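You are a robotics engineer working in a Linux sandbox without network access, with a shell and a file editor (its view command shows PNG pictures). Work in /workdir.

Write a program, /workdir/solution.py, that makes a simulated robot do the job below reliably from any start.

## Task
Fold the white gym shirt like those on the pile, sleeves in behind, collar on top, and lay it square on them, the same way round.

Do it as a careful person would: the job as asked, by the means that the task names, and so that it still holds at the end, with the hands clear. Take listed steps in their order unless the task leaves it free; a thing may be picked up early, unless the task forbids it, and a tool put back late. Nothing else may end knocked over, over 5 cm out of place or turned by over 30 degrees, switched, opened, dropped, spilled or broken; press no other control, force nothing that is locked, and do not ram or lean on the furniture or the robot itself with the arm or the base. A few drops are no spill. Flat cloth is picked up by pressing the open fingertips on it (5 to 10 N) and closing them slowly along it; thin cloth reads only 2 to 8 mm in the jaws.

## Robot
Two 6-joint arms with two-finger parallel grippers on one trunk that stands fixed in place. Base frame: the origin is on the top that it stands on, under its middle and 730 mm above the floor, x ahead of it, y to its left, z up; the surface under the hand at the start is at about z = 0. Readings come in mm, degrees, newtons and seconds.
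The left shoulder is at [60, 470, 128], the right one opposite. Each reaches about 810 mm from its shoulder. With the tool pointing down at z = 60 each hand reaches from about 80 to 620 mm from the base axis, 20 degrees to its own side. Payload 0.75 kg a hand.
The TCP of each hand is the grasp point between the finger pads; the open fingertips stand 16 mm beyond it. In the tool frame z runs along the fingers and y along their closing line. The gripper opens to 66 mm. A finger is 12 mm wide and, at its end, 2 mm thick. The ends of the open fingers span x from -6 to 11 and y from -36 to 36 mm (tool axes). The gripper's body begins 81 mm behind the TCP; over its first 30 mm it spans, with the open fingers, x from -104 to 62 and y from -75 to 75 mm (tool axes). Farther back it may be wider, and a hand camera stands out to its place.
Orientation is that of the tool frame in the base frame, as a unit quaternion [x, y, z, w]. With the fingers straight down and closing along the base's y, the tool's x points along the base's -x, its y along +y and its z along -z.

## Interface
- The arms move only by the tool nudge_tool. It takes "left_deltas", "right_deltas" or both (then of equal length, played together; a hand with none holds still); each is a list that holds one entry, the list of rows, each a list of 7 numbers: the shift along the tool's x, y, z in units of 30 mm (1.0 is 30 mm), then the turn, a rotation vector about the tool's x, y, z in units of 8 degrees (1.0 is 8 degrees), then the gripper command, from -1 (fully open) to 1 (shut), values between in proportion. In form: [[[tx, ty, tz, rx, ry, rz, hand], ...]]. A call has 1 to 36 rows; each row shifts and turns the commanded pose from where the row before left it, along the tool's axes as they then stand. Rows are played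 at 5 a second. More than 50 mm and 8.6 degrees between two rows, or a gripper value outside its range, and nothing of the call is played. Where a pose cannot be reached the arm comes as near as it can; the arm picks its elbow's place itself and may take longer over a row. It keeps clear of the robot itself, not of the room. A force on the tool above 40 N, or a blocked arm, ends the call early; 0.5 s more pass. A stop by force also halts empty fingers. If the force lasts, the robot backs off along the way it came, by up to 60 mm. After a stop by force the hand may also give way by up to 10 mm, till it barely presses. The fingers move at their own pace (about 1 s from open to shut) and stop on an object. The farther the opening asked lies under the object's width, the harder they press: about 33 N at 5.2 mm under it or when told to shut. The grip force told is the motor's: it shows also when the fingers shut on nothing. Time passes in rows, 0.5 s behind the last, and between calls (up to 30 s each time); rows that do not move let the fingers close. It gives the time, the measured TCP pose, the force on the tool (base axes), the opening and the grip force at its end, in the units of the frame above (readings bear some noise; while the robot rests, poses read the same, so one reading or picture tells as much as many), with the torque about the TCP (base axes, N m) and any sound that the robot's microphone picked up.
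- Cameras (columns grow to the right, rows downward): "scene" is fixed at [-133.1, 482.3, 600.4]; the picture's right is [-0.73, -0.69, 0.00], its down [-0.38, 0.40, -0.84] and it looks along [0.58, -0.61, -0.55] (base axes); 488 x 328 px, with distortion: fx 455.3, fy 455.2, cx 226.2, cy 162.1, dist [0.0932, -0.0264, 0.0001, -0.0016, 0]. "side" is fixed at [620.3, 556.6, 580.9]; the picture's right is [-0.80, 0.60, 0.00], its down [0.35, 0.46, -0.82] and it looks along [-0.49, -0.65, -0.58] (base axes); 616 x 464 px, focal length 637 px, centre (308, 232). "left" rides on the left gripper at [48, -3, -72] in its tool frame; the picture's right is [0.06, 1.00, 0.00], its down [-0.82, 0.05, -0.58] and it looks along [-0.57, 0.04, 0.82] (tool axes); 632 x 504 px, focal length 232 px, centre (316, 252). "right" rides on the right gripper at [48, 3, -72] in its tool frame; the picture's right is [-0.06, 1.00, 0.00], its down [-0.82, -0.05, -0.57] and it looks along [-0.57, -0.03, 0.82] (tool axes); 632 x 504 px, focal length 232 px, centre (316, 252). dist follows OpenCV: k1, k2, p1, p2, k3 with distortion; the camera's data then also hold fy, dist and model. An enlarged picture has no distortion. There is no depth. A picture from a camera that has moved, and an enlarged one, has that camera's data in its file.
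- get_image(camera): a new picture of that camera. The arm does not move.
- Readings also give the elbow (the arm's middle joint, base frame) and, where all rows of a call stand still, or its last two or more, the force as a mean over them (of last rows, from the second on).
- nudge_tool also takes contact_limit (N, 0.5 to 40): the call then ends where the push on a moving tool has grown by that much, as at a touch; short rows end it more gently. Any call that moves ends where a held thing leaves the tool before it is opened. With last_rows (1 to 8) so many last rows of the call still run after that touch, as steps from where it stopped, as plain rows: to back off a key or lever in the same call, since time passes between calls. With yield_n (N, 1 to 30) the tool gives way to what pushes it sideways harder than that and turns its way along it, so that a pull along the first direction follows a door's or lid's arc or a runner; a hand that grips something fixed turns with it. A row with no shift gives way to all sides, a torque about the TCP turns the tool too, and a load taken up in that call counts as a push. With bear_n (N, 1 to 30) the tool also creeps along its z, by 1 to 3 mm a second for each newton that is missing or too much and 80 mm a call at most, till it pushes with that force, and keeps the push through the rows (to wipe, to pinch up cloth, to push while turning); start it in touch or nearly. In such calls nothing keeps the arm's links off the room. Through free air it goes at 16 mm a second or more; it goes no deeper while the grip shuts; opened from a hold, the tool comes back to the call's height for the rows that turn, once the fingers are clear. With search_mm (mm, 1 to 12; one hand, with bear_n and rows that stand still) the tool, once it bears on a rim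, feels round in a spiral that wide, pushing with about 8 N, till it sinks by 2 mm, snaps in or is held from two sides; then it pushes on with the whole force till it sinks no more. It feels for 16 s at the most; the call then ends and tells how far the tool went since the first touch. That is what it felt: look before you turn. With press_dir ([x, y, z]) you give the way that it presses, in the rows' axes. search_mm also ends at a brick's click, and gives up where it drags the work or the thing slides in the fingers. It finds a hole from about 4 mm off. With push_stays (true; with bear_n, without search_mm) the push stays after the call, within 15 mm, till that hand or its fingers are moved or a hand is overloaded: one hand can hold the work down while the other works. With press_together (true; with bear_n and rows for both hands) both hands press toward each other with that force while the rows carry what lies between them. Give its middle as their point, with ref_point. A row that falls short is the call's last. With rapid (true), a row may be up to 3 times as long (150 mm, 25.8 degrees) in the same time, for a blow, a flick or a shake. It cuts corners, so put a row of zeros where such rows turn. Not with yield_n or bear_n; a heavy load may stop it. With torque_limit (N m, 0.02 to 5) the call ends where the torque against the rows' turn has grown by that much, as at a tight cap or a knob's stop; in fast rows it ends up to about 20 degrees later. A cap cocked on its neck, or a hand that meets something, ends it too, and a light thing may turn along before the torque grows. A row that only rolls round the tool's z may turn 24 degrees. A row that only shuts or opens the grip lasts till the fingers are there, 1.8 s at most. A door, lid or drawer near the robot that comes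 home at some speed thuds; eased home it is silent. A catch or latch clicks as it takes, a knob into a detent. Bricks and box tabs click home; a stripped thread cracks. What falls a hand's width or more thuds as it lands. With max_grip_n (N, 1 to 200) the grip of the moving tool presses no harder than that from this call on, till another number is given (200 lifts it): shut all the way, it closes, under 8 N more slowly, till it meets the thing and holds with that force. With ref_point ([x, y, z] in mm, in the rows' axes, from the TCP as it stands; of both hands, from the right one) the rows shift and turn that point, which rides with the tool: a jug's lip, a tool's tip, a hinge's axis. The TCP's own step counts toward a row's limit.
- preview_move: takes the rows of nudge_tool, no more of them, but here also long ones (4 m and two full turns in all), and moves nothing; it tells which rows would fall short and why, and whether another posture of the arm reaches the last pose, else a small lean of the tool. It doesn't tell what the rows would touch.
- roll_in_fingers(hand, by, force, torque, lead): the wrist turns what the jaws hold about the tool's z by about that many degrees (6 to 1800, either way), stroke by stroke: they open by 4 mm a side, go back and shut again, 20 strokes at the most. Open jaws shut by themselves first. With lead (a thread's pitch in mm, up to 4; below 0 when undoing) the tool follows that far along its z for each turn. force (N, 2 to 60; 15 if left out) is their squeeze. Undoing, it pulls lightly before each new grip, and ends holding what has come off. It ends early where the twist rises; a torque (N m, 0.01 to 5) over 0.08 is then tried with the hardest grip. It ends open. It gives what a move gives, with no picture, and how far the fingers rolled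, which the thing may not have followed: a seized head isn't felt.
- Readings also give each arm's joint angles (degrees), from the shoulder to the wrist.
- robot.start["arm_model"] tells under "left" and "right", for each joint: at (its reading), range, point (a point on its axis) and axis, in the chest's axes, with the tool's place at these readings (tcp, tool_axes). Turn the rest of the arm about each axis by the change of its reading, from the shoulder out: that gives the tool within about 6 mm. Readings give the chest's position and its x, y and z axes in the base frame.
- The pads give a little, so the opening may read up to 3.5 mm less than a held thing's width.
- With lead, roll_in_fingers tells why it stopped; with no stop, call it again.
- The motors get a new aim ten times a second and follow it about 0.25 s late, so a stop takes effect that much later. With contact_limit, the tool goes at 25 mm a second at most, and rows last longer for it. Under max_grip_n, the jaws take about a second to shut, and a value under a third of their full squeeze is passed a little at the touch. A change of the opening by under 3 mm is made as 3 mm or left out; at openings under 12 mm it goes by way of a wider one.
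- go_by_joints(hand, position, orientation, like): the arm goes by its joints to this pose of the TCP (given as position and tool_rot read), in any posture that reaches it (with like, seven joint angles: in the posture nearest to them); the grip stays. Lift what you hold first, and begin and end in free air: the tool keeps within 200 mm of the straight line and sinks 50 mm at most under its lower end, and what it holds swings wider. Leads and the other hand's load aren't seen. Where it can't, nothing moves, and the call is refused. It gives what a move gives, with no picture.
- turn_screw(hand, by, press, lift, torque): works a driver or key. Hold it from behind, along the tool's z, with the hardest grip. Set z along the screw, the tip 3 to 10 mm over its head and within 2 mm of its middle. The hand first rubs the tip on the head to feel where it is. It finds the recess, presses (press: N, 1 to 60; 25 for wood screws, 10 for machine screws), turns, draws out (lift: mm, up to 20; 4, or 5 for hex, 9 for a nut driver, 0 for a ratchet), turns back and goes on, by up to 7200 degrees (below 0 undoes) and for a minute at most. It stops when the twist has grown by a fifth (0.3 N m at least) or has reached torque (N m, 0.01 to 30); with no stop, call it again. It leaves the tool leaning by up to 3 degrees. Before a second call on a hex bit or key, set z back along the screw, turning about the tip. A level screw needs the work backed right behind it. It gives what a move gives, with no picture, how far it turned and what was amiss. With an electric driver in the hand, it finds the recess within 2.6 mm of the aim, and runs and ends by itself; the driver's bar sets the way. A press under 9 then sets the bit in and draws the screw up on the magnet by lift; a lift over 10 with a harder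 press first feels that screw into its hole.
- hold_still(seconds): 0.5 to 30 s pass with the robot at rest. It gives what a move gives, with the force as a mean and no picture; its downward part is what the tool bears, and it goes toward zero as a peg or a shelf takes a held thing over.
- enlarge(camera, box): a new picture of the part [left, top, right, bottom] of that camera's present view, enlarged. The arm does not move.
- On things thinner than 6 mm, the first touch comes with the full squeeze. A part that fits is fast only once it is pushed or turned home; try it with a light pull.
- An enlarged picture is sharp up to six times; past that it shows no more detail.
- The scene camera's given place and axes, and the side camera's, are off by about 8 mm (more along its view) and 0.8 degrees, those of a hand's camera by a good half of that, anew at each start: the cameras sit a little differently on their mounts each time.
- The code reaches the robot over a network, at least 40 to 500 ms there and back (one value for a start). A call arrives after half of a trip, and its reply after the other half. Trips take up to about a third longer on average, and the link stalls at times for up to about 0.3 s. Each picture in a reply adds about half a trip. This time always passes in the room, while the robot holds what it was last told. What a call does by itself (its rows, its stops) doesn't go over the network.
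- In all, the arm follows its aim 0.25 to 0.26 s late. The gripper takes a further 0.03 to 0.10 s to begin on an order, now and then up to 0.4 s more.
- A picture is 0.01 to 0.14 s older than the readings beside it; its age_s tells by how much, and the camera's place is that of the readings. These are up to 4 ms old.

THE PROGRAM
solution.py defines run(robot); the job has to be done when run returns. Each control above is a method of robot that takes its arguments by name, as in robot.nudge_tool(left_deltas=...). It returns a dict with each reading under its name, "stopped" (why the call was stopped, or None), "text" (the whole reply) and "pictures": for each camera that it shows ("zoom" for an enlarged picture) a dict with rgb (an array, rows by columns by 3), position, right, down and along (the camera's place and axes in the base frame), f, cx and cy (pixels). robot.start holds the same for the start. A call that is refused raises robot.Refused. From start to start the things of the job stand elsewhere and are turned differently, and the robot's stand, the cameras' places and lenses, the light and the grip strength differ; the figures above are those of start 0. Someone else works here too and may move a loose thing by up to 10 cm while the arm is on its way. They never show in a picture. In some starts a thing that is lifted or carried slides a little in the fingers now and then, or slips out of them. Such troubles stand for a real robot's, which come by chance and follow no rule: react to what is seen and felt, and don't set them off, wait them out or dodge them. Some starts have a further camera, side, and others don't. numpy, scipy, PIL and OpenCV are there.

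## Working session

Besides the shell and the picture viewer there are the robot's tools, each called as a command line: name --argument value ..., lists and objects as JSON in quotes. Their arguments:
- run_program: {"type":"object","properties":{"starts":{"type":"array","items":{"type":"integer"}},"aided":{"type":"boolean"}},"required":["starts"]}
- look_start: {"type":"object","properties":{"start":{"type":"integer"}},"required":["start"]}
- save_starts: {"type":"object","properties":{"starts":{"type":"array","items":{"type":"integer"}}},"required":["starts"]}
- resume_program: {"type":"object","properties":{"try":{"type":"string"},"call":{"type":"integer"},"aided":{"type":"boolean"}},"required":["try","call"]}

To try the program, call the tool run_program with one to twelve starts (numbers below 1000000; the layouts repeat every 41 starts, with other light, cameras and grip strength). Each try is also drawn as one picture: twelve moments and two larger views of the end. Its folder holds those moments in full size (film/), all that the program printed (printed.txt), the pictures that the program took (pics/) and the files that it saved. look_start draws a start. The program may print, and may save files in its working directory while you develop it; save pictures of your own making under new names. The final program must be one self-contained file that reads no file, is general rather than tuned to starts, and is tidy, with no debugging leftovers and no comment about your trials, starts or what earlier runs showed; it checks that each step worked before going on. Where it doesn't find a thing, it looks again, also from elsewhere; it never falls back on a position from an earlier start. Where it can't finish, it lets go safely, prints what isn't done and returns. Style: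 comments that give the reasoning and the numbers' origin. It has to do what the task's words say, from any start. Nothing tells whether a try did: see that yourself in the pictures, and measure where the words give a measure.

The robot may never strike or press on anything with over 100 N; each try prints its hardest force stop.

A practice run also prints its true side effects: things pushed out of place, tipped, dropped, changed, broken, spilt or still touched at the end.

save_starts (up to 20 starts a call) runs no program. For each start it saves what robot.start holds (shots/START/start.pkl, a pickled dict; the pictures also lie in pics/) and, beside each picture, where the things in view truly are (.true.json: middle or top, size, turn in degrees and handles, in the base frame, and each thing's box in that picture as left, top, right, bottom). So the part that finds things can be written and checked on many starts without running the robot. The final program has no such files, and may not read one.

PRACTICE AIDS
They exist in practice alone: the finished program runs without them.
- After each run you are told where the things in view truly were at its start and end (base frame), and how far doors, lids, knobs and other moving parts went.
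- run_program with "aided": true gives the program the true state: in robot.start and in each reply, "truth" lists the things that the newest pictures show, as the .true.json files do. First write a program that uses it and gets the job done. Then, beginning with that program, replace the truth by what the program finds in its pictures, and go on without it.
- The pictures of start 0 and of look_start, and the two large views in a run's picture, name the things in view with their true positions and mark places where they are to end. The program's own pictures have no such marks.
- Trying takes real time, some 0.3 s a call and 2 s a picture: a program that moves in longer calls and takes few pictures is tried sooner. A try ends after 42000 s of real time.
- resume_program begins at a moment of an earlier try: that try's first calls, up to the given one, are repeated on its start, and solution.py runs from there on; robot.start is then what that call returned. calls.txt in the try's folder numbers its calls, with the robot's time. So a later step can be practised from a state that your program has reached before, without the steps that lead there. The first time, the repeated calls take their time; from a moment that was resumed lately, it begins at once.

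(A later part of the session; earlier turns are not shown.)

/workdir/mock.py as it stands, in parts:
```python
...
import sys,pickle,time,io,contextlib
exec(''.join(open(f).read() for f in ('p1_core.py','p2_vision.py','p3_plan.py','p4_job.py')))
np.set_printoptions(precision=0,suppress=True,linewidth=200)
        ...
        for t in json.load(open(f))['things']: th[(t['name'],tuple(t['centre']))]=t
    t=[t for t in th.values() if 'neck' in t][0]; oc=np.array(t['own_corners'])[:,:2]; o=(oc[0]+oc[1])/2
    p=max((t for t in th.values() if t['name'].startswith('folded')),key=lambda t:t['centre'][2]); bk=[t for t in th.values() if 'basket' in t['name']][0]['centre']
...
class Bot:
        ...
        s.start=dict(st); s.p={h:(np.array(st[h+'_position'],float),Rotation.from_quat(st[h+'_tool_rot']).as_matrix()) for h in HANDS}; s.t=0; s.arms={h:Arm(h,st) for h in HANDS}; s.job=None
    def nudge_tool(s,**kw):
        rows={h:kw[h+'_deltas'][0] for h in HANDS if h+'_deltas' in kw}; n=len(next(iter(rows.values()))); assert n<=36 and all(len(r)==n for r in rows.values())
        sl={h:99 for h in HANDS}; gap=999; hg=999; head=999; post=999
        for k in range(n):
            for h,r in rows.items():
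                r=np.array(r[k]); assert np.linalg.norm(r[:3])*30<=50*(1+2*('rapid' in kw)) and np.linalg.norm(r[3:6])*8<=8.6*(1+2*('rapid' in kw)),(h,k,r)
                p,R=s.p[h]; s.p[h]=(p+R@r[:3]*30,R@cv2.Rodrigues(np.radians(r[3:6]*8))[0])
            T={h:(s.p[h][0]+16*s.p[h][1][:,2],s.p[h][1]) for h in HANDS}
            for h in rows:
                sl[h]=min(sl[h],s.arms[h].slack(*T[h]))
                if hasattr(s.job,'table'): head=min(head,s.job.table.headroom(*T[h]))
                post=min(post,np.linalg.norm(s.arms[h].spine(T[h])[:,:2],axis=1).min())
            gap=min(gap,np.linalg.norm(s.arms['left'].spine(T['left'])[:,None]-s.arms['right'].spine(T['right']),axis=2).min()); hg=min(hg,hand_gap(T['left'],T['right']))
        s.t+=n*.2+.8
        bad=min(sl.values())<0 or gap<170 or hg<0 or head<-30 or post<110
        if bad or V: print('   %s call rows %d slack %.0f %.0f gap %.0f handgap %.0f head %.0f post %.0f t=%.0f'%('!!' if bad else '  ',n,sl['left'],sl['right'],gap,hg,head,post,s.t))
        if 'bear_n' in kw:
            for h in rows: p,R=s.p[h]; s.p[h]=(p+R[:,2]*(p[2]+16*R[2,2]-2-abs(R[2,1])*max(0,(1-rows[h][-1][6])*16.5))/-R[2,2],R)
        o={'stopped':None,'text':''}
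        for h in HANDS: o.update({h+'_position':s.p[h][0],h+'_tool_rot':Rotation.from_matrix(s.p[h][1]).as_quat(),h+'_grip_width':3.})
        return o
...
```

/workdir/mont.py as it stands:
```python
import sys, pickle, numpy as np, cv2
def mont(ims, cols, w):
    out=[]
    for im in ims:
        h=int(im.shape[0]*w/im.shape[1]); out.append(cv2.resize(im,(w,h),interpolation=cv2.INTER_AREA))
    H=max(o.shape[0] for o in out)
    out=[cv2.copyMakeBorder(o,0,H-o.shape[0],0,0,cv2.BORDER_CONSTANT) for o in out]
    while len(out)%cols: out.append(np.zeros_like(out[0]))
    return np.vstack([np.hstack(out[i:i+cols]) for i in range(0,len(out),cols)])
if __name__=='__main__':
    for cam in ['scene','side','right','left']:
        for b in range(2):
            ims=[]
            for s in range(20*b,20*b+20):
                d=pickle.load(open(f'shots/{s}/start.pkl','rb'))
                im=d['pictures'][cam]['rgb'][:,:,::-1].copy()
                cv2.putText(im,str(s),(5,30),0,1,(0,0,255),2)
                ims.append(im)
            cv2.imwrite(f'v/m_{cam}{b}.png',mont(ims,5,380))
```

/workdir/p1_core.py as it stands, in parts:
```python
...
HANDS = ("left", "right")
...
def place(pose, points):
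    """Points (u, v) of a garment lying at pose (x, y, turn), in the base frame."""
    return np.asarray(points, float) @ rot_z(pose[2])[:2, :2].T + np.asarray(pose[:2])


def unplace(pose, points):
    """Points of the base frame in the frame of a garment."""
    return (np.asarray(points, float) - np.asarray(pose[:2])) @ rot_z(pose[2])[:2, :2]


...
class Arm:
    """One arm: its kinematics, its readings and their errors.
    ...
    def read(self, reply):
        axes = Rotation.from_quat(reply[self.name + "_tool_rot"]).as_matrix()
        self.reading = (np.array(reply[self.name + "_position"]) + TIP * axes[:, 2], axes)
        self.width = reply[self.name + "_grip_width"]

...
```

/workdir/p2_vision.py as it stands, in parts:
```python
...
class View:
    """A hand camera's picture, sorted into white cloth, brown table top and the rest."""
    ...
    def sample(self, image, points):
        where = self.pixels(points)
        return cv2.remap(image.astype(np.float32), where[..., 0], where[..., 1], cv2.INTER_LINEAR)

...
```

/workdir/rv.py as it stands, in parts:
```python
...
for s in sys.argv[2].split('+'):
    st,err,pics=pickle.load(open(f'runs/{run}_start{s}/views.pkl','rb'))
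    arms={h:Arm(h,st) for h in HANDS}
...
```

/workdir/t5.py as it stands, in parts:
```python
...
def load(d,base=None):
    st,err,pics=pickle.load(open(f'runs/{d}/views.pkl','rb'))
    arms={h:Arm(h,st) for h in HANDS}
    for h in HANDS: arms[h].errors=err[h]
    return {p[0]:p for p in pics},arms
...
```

View /workdir/v/show.png

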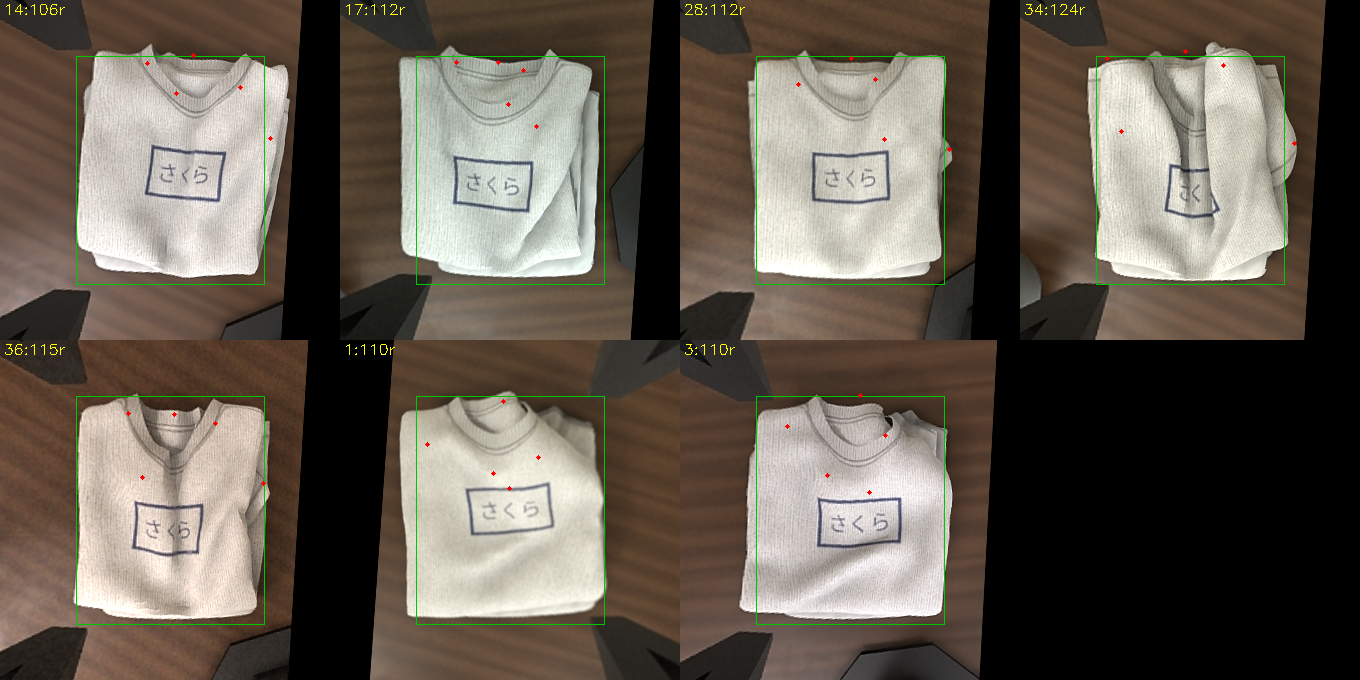

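```bash
cd /workdir && python3 - <<'E'
import pickle,cv2,numpy as np
from mont import mont
ims=[]
for s in (14,17,28,34,36):
    st,err,pics=pickle.load(open(f'runs/020_start{s}/views.pkl','rb'))
    R=[p for p in pics if p[1]=='right']
    sel=R[-7:-2] if s!=34 else [R[-8],R[-7],R[-6],R[-5],R[-3]]
    if s==14: sel=R[-7:-2]
    print(s,[p[0] for p in R[-10:]])
    for n,cam,p,_,_ in sel:
        im=cv2.imdecode(p['rgb'],1)[...,::-1][40:400,66:566].copy()
        cv2.putText(im,f'{s}:{n}',(3,18),0,0.6,(0,0,255),2); ims.append(im)
cv2.imwrite('v/show.png',mont(ims,5,330))
E
for s in 14 17 34; do echo == $s; sed -n '/^R beside shirt/,/^R down shirt/p' runs/020_start$s/log.txt | grep -v "pile 10" | cut -c1-140 | sed -e 's/  */ /g' -e 's/nudge_tool//' -e 's/t=.*wall=[0-9]*//'; done
```

```text
14 [77, 80, 86, 88, 95, 97, 99, 101, 103, 106]
17 [80, 86, 88, 95, 97, 99, 101, 103, 109, 112]
28 [80, 86, 88, 95, 97, 99, 101, 103, 109, 112]
34 [89, 91, 100, 107, 109, 111, 113, 115, 121, 124]
36 [83, 89, 91, 98, 100, 102, 104, 106, 112, 115]
== 14
R beside shirt c [254. -0.] 12.0 corners [[348, 105, 14], [153, 96, 21], [152, -90, 9], [370, -80, 9]] top 33.0 neck [366. 10.] 2.0
R beside pile 31.0 [3. 3.] turn 1.0
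 #87  rows=12 {} 
 r tip [ 365.3 -201.9 84.7] err [ 2.7 -2.9 15.2] rot [ 1.5 -1.1 -0.9] F [-0.3 0.7 3.1] w 52.1
 #88 pic right [[536, -71, 11], [566, -164, 13], [546, -210, 10], [530, -115, 9]] [579.0, -99.0, 2.0] 33.0
 hover right [ 0.5 -1.9] 1.00
 #89  rows=3 {} 
 r tip [ 389.7 -185.9 33.3] err [ 2.9 6.3 12.8] rot [ 0.6 -1.6 1.4] F [-3.8 -4.3 18. ] w 50.8
 #90  rows=5 {'bear_n': 9.0} 
 r tip [ 389.1 -186.2 28.1] err [-0.6 -0.3 -5.3] rot [-0.2 0.5 -0.2] F [-0.7 -2. 10. ] w 51.1
 #91  rows=5 {'bear_n': 9.0} 
 r tip [ 388.8 -186.4 26.3] err [-0.2 -0.2 -1.8] rot [-0.1 0.3 -0.2] F [-2. -3.4 12. ] w 51.1
 #92  rows=5 {'bear_n': 9.0} 
 r tip [ 388.7 -186.4 25.7] err [-0.1 0.1 -0.6] rot [-0.2 -0. 0. ] F [-1.8 -1.9 12.4] w 51.1
 #93  rows=5 {'bear_n': 9.0} 
 r tip [ 388.9 -186.3 25.4] err [ 0.2 0.1 -0.3] rot [-0. 0. 0.] F [-0.7 -1.4 12.5] w 51.1
 #94  rows=6 {'bear_n': 7.0} 
 r tip [ 407.9 -180.4 2.1] err [ -2.5 -2.3 -11.7] rot [-0.6 0.8 -0.2] F [-6.1 -2.8 6.3] w 4.7
PINCH 0 51.627006931180595 {'right': 4.7}
 #95 pic right [[536, -71, 11], [566, -164, 13], [546, -210, 10], [530, -115, 9]] [579.0, -99.0, 2.0] 34.0
 #96  rows=4 {} 
 r tip [ 406.7 -183.6 51.9] err [ -1.1 -3.1 -20.3] rot [-1.7 1.7 -0.1] F [-0.6 -1.2 -4.8] w 2.8
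 #97 pic right [[535, -71, 12], [567, -164, 13], [546, -210, 10], [530, -115, 9]] [579.0, -99.0, 2.0] 64.0
under 0.04 0.95875
 #98  rows=13 {} 
 r tip [ 186.3 -268.5 75.4] err [6.1 3. 7.4] rot [ 0.9 -1.6 -0.3] F [ 1.1 6.1 -1.3] w 2.8
 #99 pic right [[363, -171, 44], [378, -266, 43], [343, -314, 49], [349, -210, 50]] [382.0, -212.0, 31.0] 85.0
given 80 [1.8 2.9 3.9]
R pull shirt c [ 43. -13.] 56.0 corners [[148, 76, 58], [-45, 88, 52], [-67, -82, 57], [138, -109, 47]] top 85.0 neck [141. -21.] 31.0
R pull pile 31.0 [3. 3.] turn 1.0
 #100  rows=1 {} 
 r tip [ 164.4 -276.9 69. ] err [0.8 1.3 1. ] rot [ 0.4 -0.5 0.2] F [ 0.5 5.7 -1. ] w 2.8
 #101 pic right [[344, -181, 52], [358, -276, 52], [323, -323, 49], [328, -219, 50]] [364.0, -222.0, 38.0] 78.0
given 76 [2.8 3.9 4.9]
R pull shirt c [ 20. -14.] 55.0 corners [[126, 73, 60], [-67, 90, 51], [-89, -84, 56], [115, -111, 49]] top 78.0 neck [120. -23.] 38.0
R pull pile 31.0 [3. 3.] turn 1.0
 #102  rows=1 {} 
 r tip [ 151. -280. 62.1] err [-2.5 2.4 2.1] rot [1.1 0.2 0.2] F [1.7 1. 2.1] w 2.8
 #103 pic right [[333, -186, 53], [347, -280, 52], [311, -327, 49], [317, -223, 50]] [359.0, -225.0, 43.0] 77.0
R down shirt c [ 8. -13.] 55.0 corners [[114, 73, 61], [-77, 91, 49], [-101, -84, 55], [102, -112, 53]] top 77.0 neck [115. -24.] 43.0
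== 17
R beside shirt c [247. -2.] 12.0 corners [[152, 89, 28], [152, -91, 34], [361, -87, 16], [349, 91, 4]] top 38.0 neck [363. -0.] 2.0
R beside pile 31.0 [-2. -1.] turn 0.5
 #87  rows=9 {} 
 r tip [ 269.9 -279.5 76. ] err [-1.3 -1.9 6.4] rot [ 0.6 -0.3 -0.9] F [0.1 0.5 3.1] w 51.9
 #88 pic right [[473, -269, 9], [457, -341, 9], [431, -321, 5], [406, -346, 15]] [500.0, -313.0, 2.0] 38.0
 hover right [-4.2 -9.9] 0.56
 #89  rows=3 {} 
 r tip [ 297.8 -284.5 30.9] err [ 6.1 7.8 10.4] rot [ 1.1 -1.7 1. ] F [-0.6 0.7 23.1] w 50.7
 #90  rows=5 {'bear_n': 9.0} 
 r tip [ 296.3 -284.9 25.9] err [-1.4 -0.5 -5.1] rot [-0.1 0.4 -0.5] F [ 2. 4.6 12.7] w 51.1
 #91  rows=5 {'bear_n': 9.0} 
 r tip [ 296. -285.6 24.9] err [-0.4 -0.7 -1. ] rot [-0.2 0.3 0. ] F [-0.5 3. 12.9] w 51.5
 #92  rows=5 {'bear_n': 9.0} 
 r tip [ 295.6 -285.8 24.4] err [-0.3 -0.2 -0.5] rot [ 0. 0. -0.] F [ 0.4 4. 12.9] w 51.1
 #93  rows=5 {'bear_n': 9.0} 
 r tip [ 295.5 -286.2 23.8] err [-0.1 -0.4 -0.6] rot [ 0. -0. -0.1] F [ 1.9 4.3 13.5] w 51.1
 #94  rows=6 {'bear_n': 7.0} 
 r tip [ 314.8 -297.8 4.5] err [-3.2 -7.4 -7.6] rot [-1.1 0.7 0.3] F [-4.9 -1.5 9.6] w 2.0
PINCH 0 51.627006931180595 {'right': 2.0}
 #95 pic right [[473, -269, 9], [458, -341, 9], [431, -321, 5], [407, -346, 15]] [500.0, -313.0, 2.0] 40.0
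 #96  rows=4 {} 
 r tip [ 312.5 -299.8 60.5] err [ -2.3 -1.9 -14. ] rot [-1.4 1.4 -0.3] F [-0.1 -0.7 -4.4] w 2.0
 #97 pic right [[473, -269, 9], [457, -341, 9], [431, -321, 5], [407, -346, 15]] [500.0, -313.0, 2.0] 72.0
under 0.38097656 0.60625
 #98  rows=13 {} 
 r tip [ 79.3 -247.2 73.4] err [6.9 1.7 5.4] rot [ 0.8 -1.3 -0.1] F [ 3.5 -4.6 -0.6] w 2.0
 #99 pic right [[273, -221, 17], [266, -286, 24], [237, -268, 43], [216, -295, 62]] [271.0, -262.0, 27.0] 84.0
given 89 [21.5 22.8 24. ]
R pull shirt c [40. 15.] 53.0 corners [[-62, 96, 60], [-45, -79, 65], [135, -72, 49], [124, 112, 7]] top 84.0 neck [129. 16.] 27.0
R pull pile 31.0 [-23. -3.] turn 2.5
 #100  rows=2 {} 
 r tip [ 35.5 -243.8 70.5] err [ 0.5 -0.5 2.4] rot [ 0.2 -0.2 0.2] F [ 2.9 -4.4 -0.2] w 2.0
 #101 pic right [[238, -210, 33], [230, -276, 42], [197, -259, 48], [174, -288, 60]] [232.0, -253.0, 37.0] 81.0
given 84 [38. 40.6 43.1]
R pull shirt c [-2. 16.] 55.0 corners [[-108, 93, 55], [-85, -82, 65], [96, -68, 62], [82, 113, 14]] top 81.0 neck [89. 19.] 37.0
R pull pile 31.0 [-40. -7.] turn 5.5
 #102  rows=2 {} 
 r tip [ 7.3 -239.3 59.3] err [-0.1 -0.2 -0.7] rot [ 0.1 -0.4 0.2] F [ 4.6 -5. -1.3] w 2.0
 #103 pic right [[215, -207, 50], [204, -273, 51], [170, -256, 48], [147, -284, 59]] [213.0, -249.0, 51.0] 81.0
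R down shirt c [-29. 15.] 55.0 corners [[-134, 94, 51], [-112, -81, 63], [77, -67, 45], [65, 115, 33]] top 81.0 neck [70. 21.] 51.0
== 34
R beside shirt c [249. 4.] 11.0 corners [[335, 128, 2], [154, 105, 9], [156, -97, 16], [359, -89, 17]] top 34.0 neck [367. 5.] 2.0
R beside pile 31.0 [2. 4.] turn 1.4
 #90  rows=11 {} 
 r tip [ 330.1 -126.1 84.8] err [ 0.6 -1.4 15. ] rot [ 1.5 -1.4 -0.8] F [0. 0. 2.7] w 51.9
 #91 pic right [[493, 43, 10], [535, -97, 13], [485, -190, 1], [437, -4, 7]] [552.0, -37.0, 2.0] 34.0
 hover right [-0.2 -0.3] 1.00
 #92  rows=3 {} 
 r tip [ 353.2 -112. 41. ] err [ 0.7 4.1 20.3] rot [ 1.7 -1.4 0.9] F [-5.5 -7.9 23.8] w 51.1
 #93  rows=5 {'bear_n': 9.0} 
 r tip [ 353.5 -111.6 37.4] err [ 0.3 0.3 -3.6] rot [-0.4 -0. 0.1] F [ 2.3 1.1 12.4] w 50.7
 #94  rows=5 {'bear_n': 9.0} 
 r tip [ 353.4 -111.8 37. ] err [-0.1 -0.2 -0.4] rot [0. 0. 0.] F [ 1.4 0.5 12.1] w 50.7
 #95  rows=5 {'bear_n': 9.0} 
 r tip [ 353. -112.3 36.8] err [-0.4 -0.4 -0.2] rot [-0.1 0.1 -0.1] F [ 2.2 1.8 12.6] w 50.7
 #96  rows=5 {'bear_n': 9.0} 
 r tip [ 352.8 -112.6 36.6] err [-0.2 -0.3 -0.2] rot [ 0. -0. -0.] F [ 3.1 1.4 11.5] w 50.7
 #97  rows=6 {'bear_n': 7.0} 
 r tip [ 365.3 -112.8 8.8] err [ -9.2 -8.4 -16.1] rot [-2.2 1.9 -0.3] F [-3.9 -4.9 1.7] w 0.0
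PINCH 0 51.627006931180595 {'right': 0.0}
 #98  rows=2 {} 
 r tip [ 347.6 -117.8 42. ] err [ 3.1 2.5 -11.6] rot [-0.7 0.2 -0.3] F [ 4.5 4.9 -1.9] w 0.0
 #99  rows=2 {} 
 r tip [ 332.5 -123.5 69.9] err [-0.3 -0.1 0.3] rot [-0.1 0.1 0.3] F [ 3.3 5.4 -1.9] w 60.1
 #100 pic right [[493, 43, 10], [535, -97, 13], [485, -190, 1], [437, -4, 7]] [552.0, -37.0, 2.0] 34.0
 hover right [-0.8 -0.3] 1.00
 #101  rows=3 {} 
 r tip [ 354.6 -112.7 43.2] err [-0.7 2. 22.6] rot [ 2.1 -1.5 0.6] F [-4.7 -4.8 12.9] w 59.3
 #102  rows=5 {'bear_n': 9.0} 
 r tip [ 355.7 -112.8 37.5] err [ 1.1 -0.1 -5.7] rot [-0.3 0.2 -0.1] F [-3.5 -3. 8.7] w 59.7
 #103  rows=5 {'bear_n': 9.0} 
 r tip [ 357.5 -112. 33.9] err [ 1.9 0.7 -3.5] rot [ 0.1 -0.1 0.1] F [-1.9 -2.7 10.1] w 59.7
 #104  rows=5 {'bear_n': 9.0} 
 r tip [ 359.2 -111.3 31.7] err [ 1.7 0.6 -2.2] rot [-0.1 -0.1 0.1] F [-3.1 -3.1 11.5] w 59.3
 #105  rows=5 {'bear_n': 9.0} 
 r tip [ 360.1 -110.7 30.6] err [ 0.9 0.6 -1.1] rot [-0. 0. -0.] F [-3. -3.5 10.9] w 59.3
 #106  rows=6 {'bear_n': 7.0} 
 r tip [ 384.2 -103.3 7.4] err [-0.6 -2.1 -9.6] rot [-0.6 0.8 -0.7] F [-4.4 -5.4 5.1] w 2.0
PINCH 1 51.627006931180595 {'right': 2.0}
 #107 pic right [[493, 45, 10], [537, -98, 13], [485, -191, 1], [438, -3, 7]] [552.0, -37.0, 2.0] 37.0
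 #108  rows=4 {} 
 r tip [ 382.5 -107.5 54.4] err [ -1.7 -4.2 -23.1] rot [-1.9 1.6 -0.2] F [-0.8 0.6 -3.9] w 2.0
 #109 pic right [[493, 45, 10], [537, -98, 13], [485, -191, 1], [438, -3, 7]] [552.0, -37.0, 2.0] 63.0
under 0.4067578 0.5696094
 #110  rows=13 {} 
 r tip [ 152.1 -189.6 74.2] err [5.1 5. 6. ] rot [ 1.3 -1.6 0.1] F [-0.6 5.8 -1.6] w 2.0
 #111 pic right [[313, -41, 11], [350, -151, 25], [301, -245, 30], [257, -76, 49]] [349.0, -111.0, 9.0] 84.0
given 34 [25.5 25.7 25.9]
R pull shirt c [50. 6.] 52.0 corners [[133, 116, 3], [-42, 100, 65], [-37, -91, 50], [142, -80, 11]] top 84.0 neck [151. 7.] 9.0
R pull pile 31.0 [-23. 8.] turn -1.6
 #112  rows=2 {} 
 r tip [ 108.8 -208.1 70.5] err [-0.3 0.9 2.4] rot [-0.1 -0.8 0.3] F [-0.9 5.7 -1.3] w 2.0
 #113 pic right [[278, -55, 43], [312, -167, 49], [262, -261, 30], [214, -94, 50]] [312.0, -127.0, 33.0] 100.0
given 79 [26.9 27.9 28.3]
R pull shirt c [3. 4.] 56.0 corners [[99, 112, 30], [-90, 99, 65], [-83, -93, 49], [104, -83, 34]] top 100.0 neck [110. 5.] 33.0
R pull pile 31.0 [-24. 8.] turn -1.6
 #114  rows=1 {} 
 r tip [ 98.6 -213.5 64.5] err [ 0.8 -0.1 4.4] rot [ 0.9 0.4 -0.4] F [0.2 3. 1.8] w 2.0
 #115 pic right [[269, -59, 49], [302, -171, 52], [254, -265, 30], [204, -99, 49]] [302.0, -130.0, 36.0] 101.0
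R down shirt c [-7. 4.] 56.0 corners [[90, 113, 38], [-100, 97, 65], [-92, -95, 49], [95, -83, 37]] top 101.0 neck [100. 6.] 36.0
```

View /workdir/v/show.png

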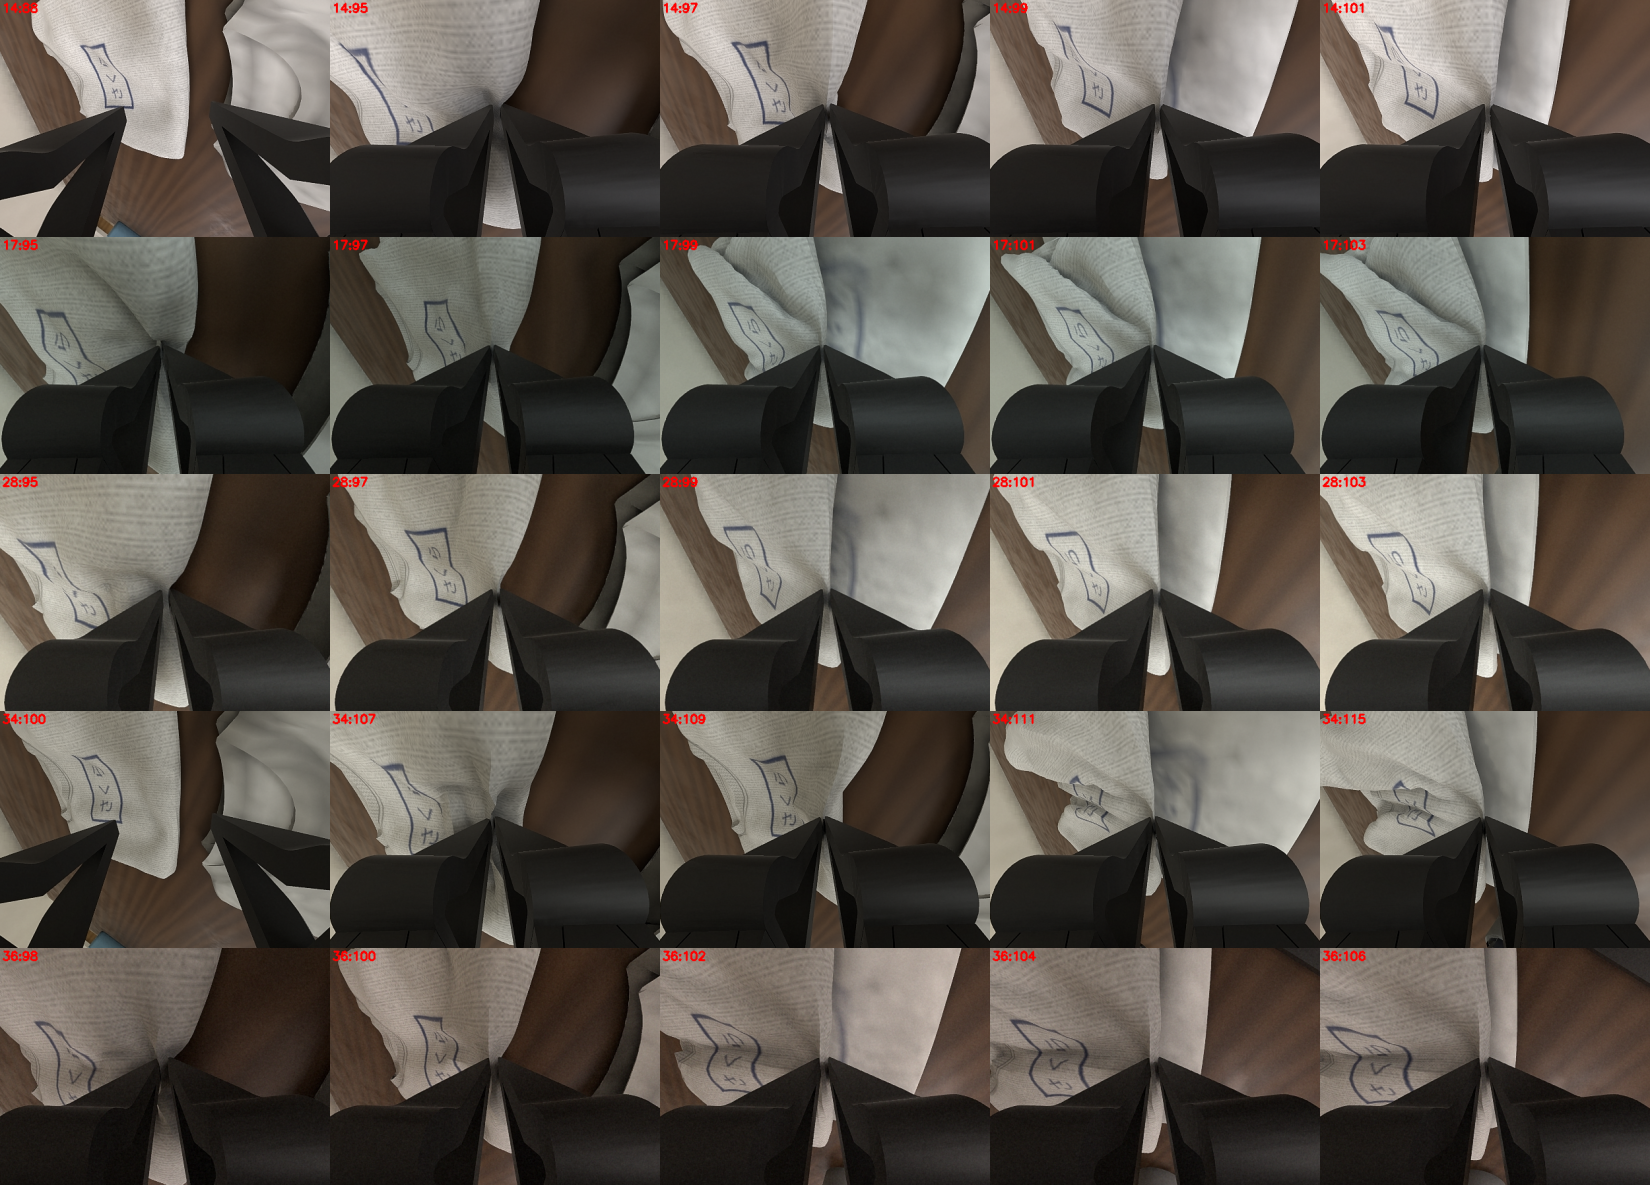

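```bash
cd /workdir && cat > pk.py <<'E'
# pk.py RUN starts  -> rectified package: after fold, after iron, after slide, at end
import sys,pickle,re
exec(''.join(open(f).read() for f in ('p1_core.py','p2_vision.py')))
from mont import mont
run=sys.argv[1]; ims=[]
for s in sys.argv[2].split('+'):
    st,err,pics=pickle.load(open(f'runs/{run}_start{s}/views.pkl','rb'))
    arms={h:Arm(h,st) for h in HANDS}
    for h in HANDS: arms[h].errors=err[h]
    L=open(f'runs/{run}_start{s}/log.txt').read().split('\n'); ms=[]; last=None
    for l in L:
        m=re.match(r'\s+#(\d+) pic right',l)
        if m: last=int(m.group(1))
        if l.startswith('measure') and l.count('[')==3: ms.append((last,np.array(re.findall(r'\[([^\]]*)\]',l)[2].split(),float)[:3]))
        if l.startswith('PINCH') and ms: break
    sel=[(n,fr,20) for n,fr in (ms[:2]+ms[-1:])]
    R=[p for p in pics if p[1]=='right']; sel.append((R[-1][0],R[-1][3]['pile'],58))
    sel=[sel[int(k)] for k in sys.argv[3]] if len(ms)>2 else sel[-1:]*len(sys.argv[3])
    for n,fr,z in sel:
        n,cam,p,J,T=[p for p in pics if p[0]==n][0]
        rgb=cv2.imdecode(p['rgb'],1); v=View(dict(p,rgb=rgb),arms[cam])
        g=np.stack(np.meshgrid(np.arange(150,-150,-1.),np.arange(135,-135,-1.),indexing='ij'),-1)
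        im=v.sample(rgb,np.dstack([place(fr,g),np.full(g.shape[:2],z)]))
        im=np.clip(im*235./np.percentile(im,97),0,255)/255; im=(255*im**1.6).astype(np.uint8)[...,::-1].copy()
        cv2.rectangle(im,(135-94,150-114),(135+94,150+114),(0,200,0),1)
        cv2.putText(im,f'{s}:{n}',(3,14),0,0.5,(0,255,255),1); ims.append(im)
cv2.imwrite('v/show.png',mont(ims,int(sys.argv[4]),270))
E
python3 pk.py 020 14+17+28+34+36+1+3+7+11+23+24+32 012 6
```

```text
(no output)
```

View /workdir/v/show.png

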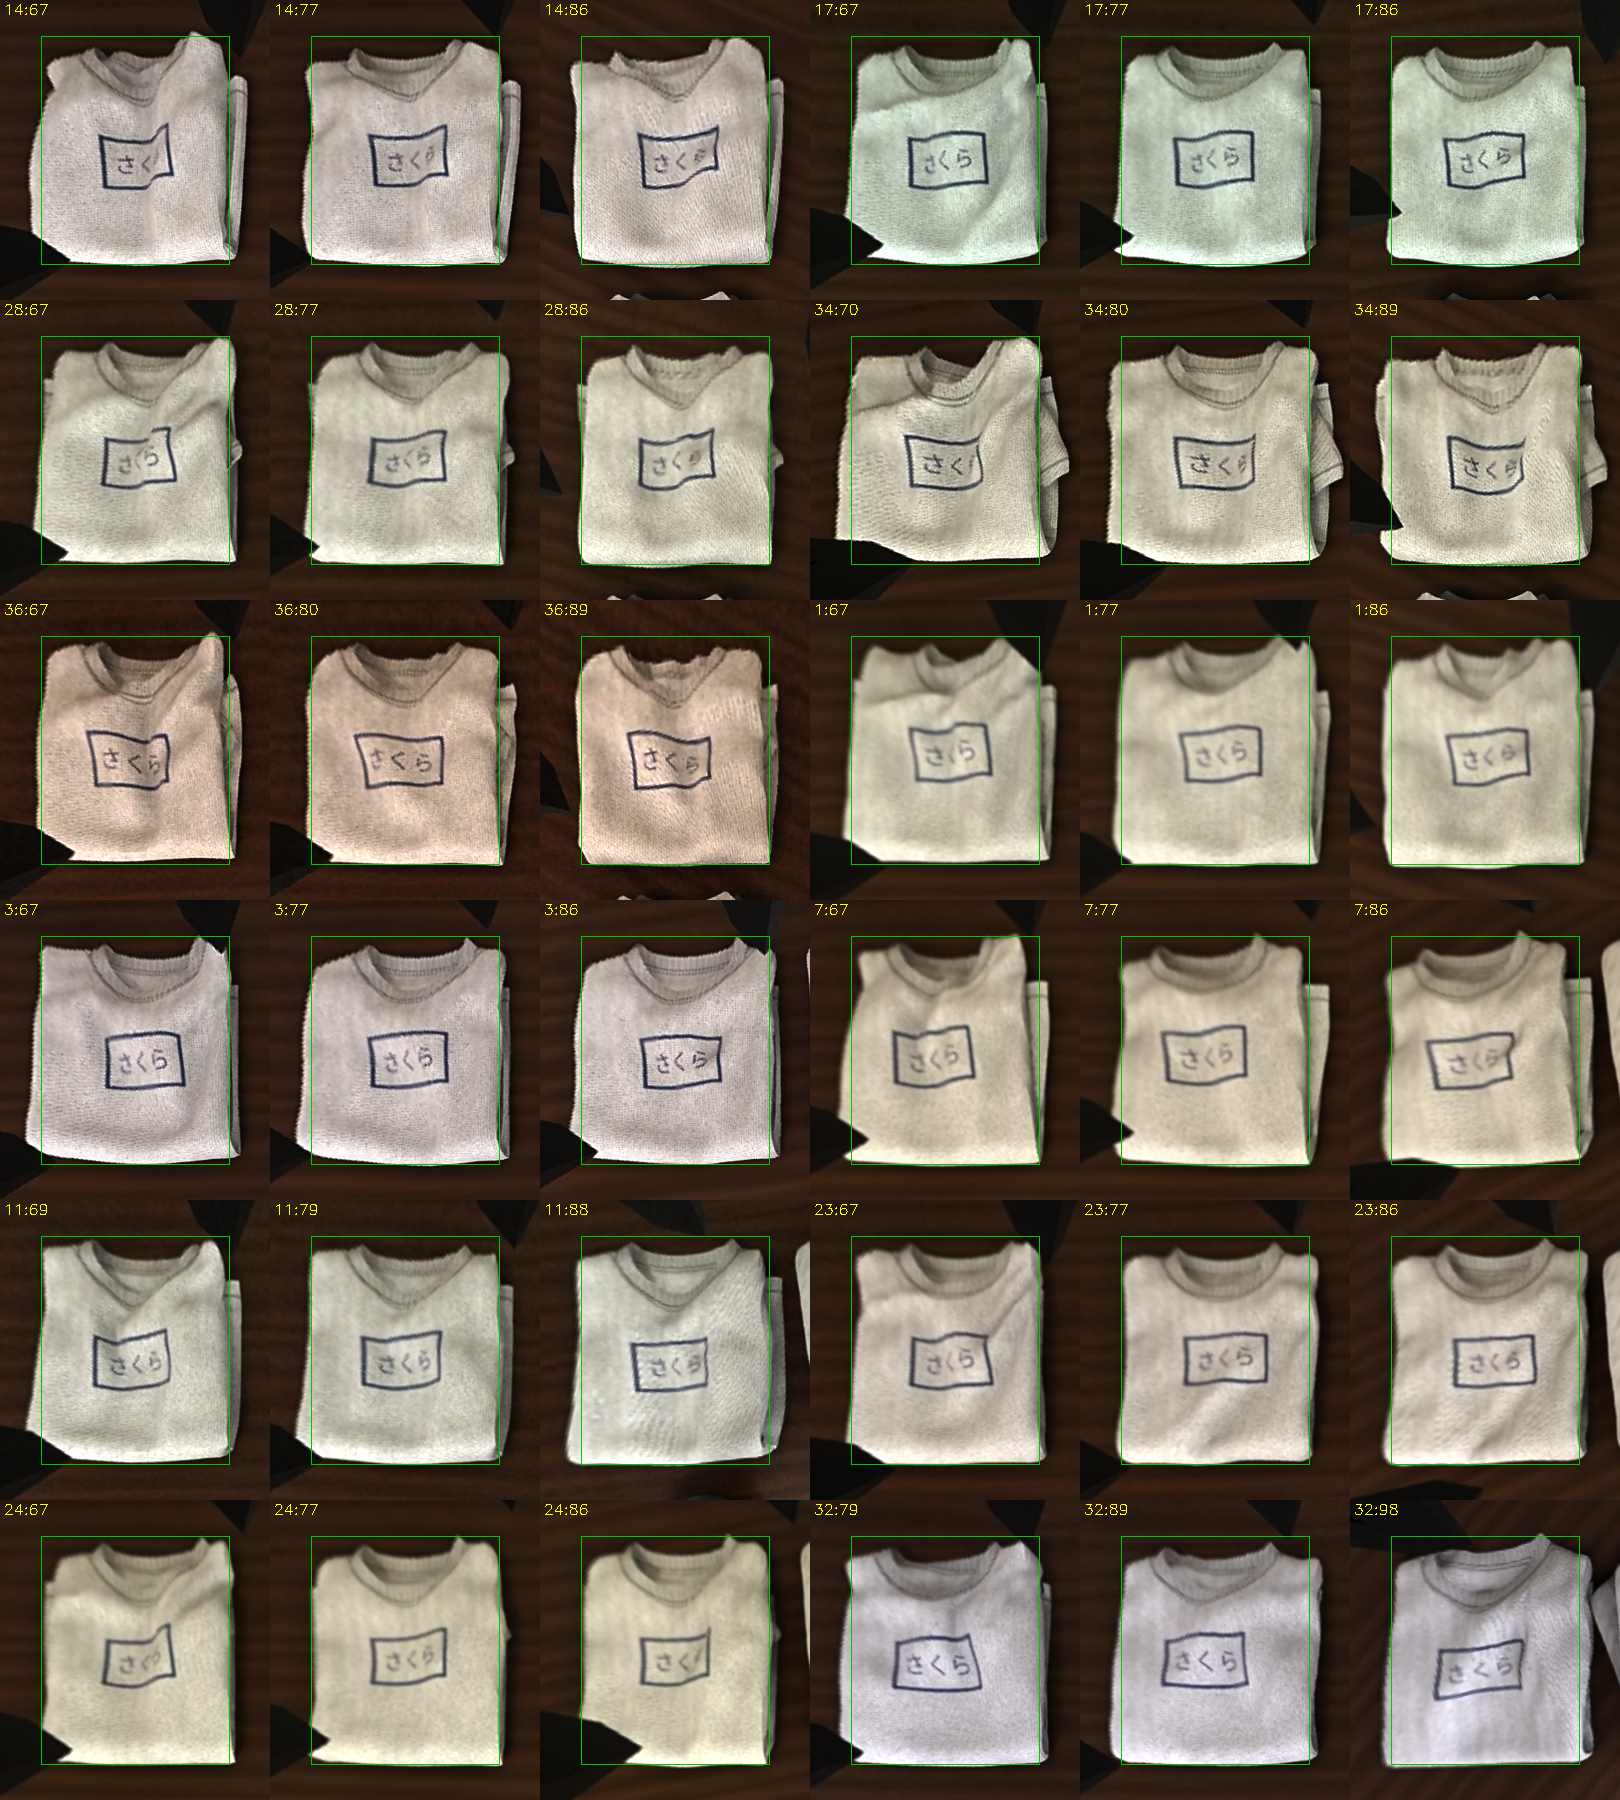

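```bash
cd /workdir && cat > sl.py <<'E'
# sl.py RUN starts -> rectified strip just before the collar fold
import sys,pickle,re
exec(''.join(open(f).read() for f in ('p1_core.py','p2_vision.py')))
from mont import mont
run=sys.argv[1]; ims=[]
for s in sys.argv[2].split('+'):
    st,err,pics=pickle.load(open(f'runs/{run}_start{s}/views.pkl','rb'))
    arms={h:Arm(h,st) for h in HANDS}
    for h in HANDS: arms[h].errors=err[h]
    R=[p for p in pics if p[1]=='right' and 'package' not in p[3]]
    n,cam,p,J,T=R[-2]; fr=R[-1][3]['pose']
    rgb=cv2.imdecode(p['rgb'],1); v=View(dict(p,rgb=rgb),arms[cam])
    g=np.stack(np.meshgrid(np.arange(470,-20,-1.),np.arange(130,-130,-1.),indexing='ij'),-1)
    im=v.sample(rgb,np.dstack([place(fr,g),np.full(g.shape[:2],8)]))
    im=np.clip(im*235./np.percentile(im,97),0,255)/255; im=(255*im**2).astype(np.uint8)[...,::-1].copy()
    for t in T:
        for c in t['own_corners']:
            u=unplace(fr,c[:2]); cv2.circle(im,(int(130-u[1]),int(470-u[0])),3,(0,0,255),-1)
        print(s,[np.r_[unplace(fr,c[:2]),c[2]].round().astype(int).tolist() for c in t['own_corners']],np.round(R[-1][3]['sides']).tolist())
    cv2.putText(im,f'{s}:{n}',(3,14),0,0.5,(0,255,255),1); ims.append(im)
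cv2.imwrite('v/show.png',mont(ims,6,260))
E
python3 sl.py 020 14+17+28+34+36+1+3+7+11+23+24+32; grep -h "^survey" runs/020*/log.txt runs/014*/log.txt | sed 's/.*\] \[\(.*\)\] \[.*far/\1 far/' | tr '\n' '|'
```

```text
14 [[17, -53, 20], [20, 37, 18], [356, -64, 18], [349, 28, 11]] [[94.0, 84.0], [104.0, 102.0]]
17 [[23, -47, 11], [28, 25, 17], [354, -44, 30], [348, 36, 11]] [[89.0, 85.0], [106.0, 95.0]]
28 [[18, -44, 22], [21, 33, 15], [354, -49, 24], [338, 37, 15]] [[94.0, 89.0], [103.0, 90.0]]
34 [[6, -78, 17], [28, 44, 22], [342, -32, 27], [344, 6, 16]] [[93.0, 93.0], [106.0, 98.0]]
36 [[14, -40, 19], [27, 46, 20], [359, -50, 17], [354, -4, 22]] [[97.0, 85.0], [101.0, 90.0]]
1 [[11, -54, 12], [19, 52, 14], [351, -56, 17], [341, 4, 13]] [[93.0, 85.0], [108.0, 101.0]]
3 [[13, -60, 16], [18, 32, 14], [352, -49, 22], [340, 26, 14]] [[90.0, 85.0], [107.0, 95.0]]
7 [[23, -21, 19], [24, 61, 19], [353, -54, 18], [353, 53, 11]] [[104.0, 84.0], [87.0, 94.0]]
11 [[14, -51, 24], [22, 48, 20], [350, -47, 23], [344, 42, 12]] [[97.0, 84.0], [101.0, 94.0]]
23 [[16, -50, 11], [23, 20, 14], [357, -60, 21], [344, 33, 12]] [[81.0, 85.0], [106.0, 97.0]]
24 [[16, -54, 11], [26, 21, 24], [357, -57, 20], [345, 30, 15]] [[85.0, 86.0], [105.0, 92.0]]
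32 [[22, -37, 18], [28, 51, 18], [355, -49, 15], [354, 42, 11]] [[99.0, 89.0], [95.0, 95.0]]
 403.3 -401.7   14.3 far 752.0| 183.4 -246.4   -3.2 far 804.0| 246.1 -245.1   23.2 far 800.0| 143.5 -262.    -7.5 far 752.0| 316.7 -311.6  -27.9 far 796.0| 430.7 -308.9  -12.4 far 804.0| 215.  -251.2   13.4 far 808.0| 319.8 -444.3   -8.6 far 744.0| 172.4 -196.7  -27.8 far 760.0| 211.8 -169.1   22.5 far 800.0| 215.3 -237.8   28.1 far 808.0| 299.2 -322.2  -23.5 far 812.0| 326.6 -341.    -2.1 far 804.0| 403.3 -401.6   14.3 far 752.0| 245.9 -244.5   23.2 far 800.0| 334.3 -291.4   16.3 far 752.0| 215.7 -270.5   -1.4 far 748.0| 430.6 -309.2  -12.6 far 804.0| 399.1 -395.9   26.8 far 800.0| 340.6 -441.5  -21.2 far 756.0| 286.  -301.     9.7 far 796.0| 277.9 -285.6   -7.2 far 804.0| 398.9 -401.2   13.2 far 756.0| 369.7 -295.1   -5.5 far 748.0|
```

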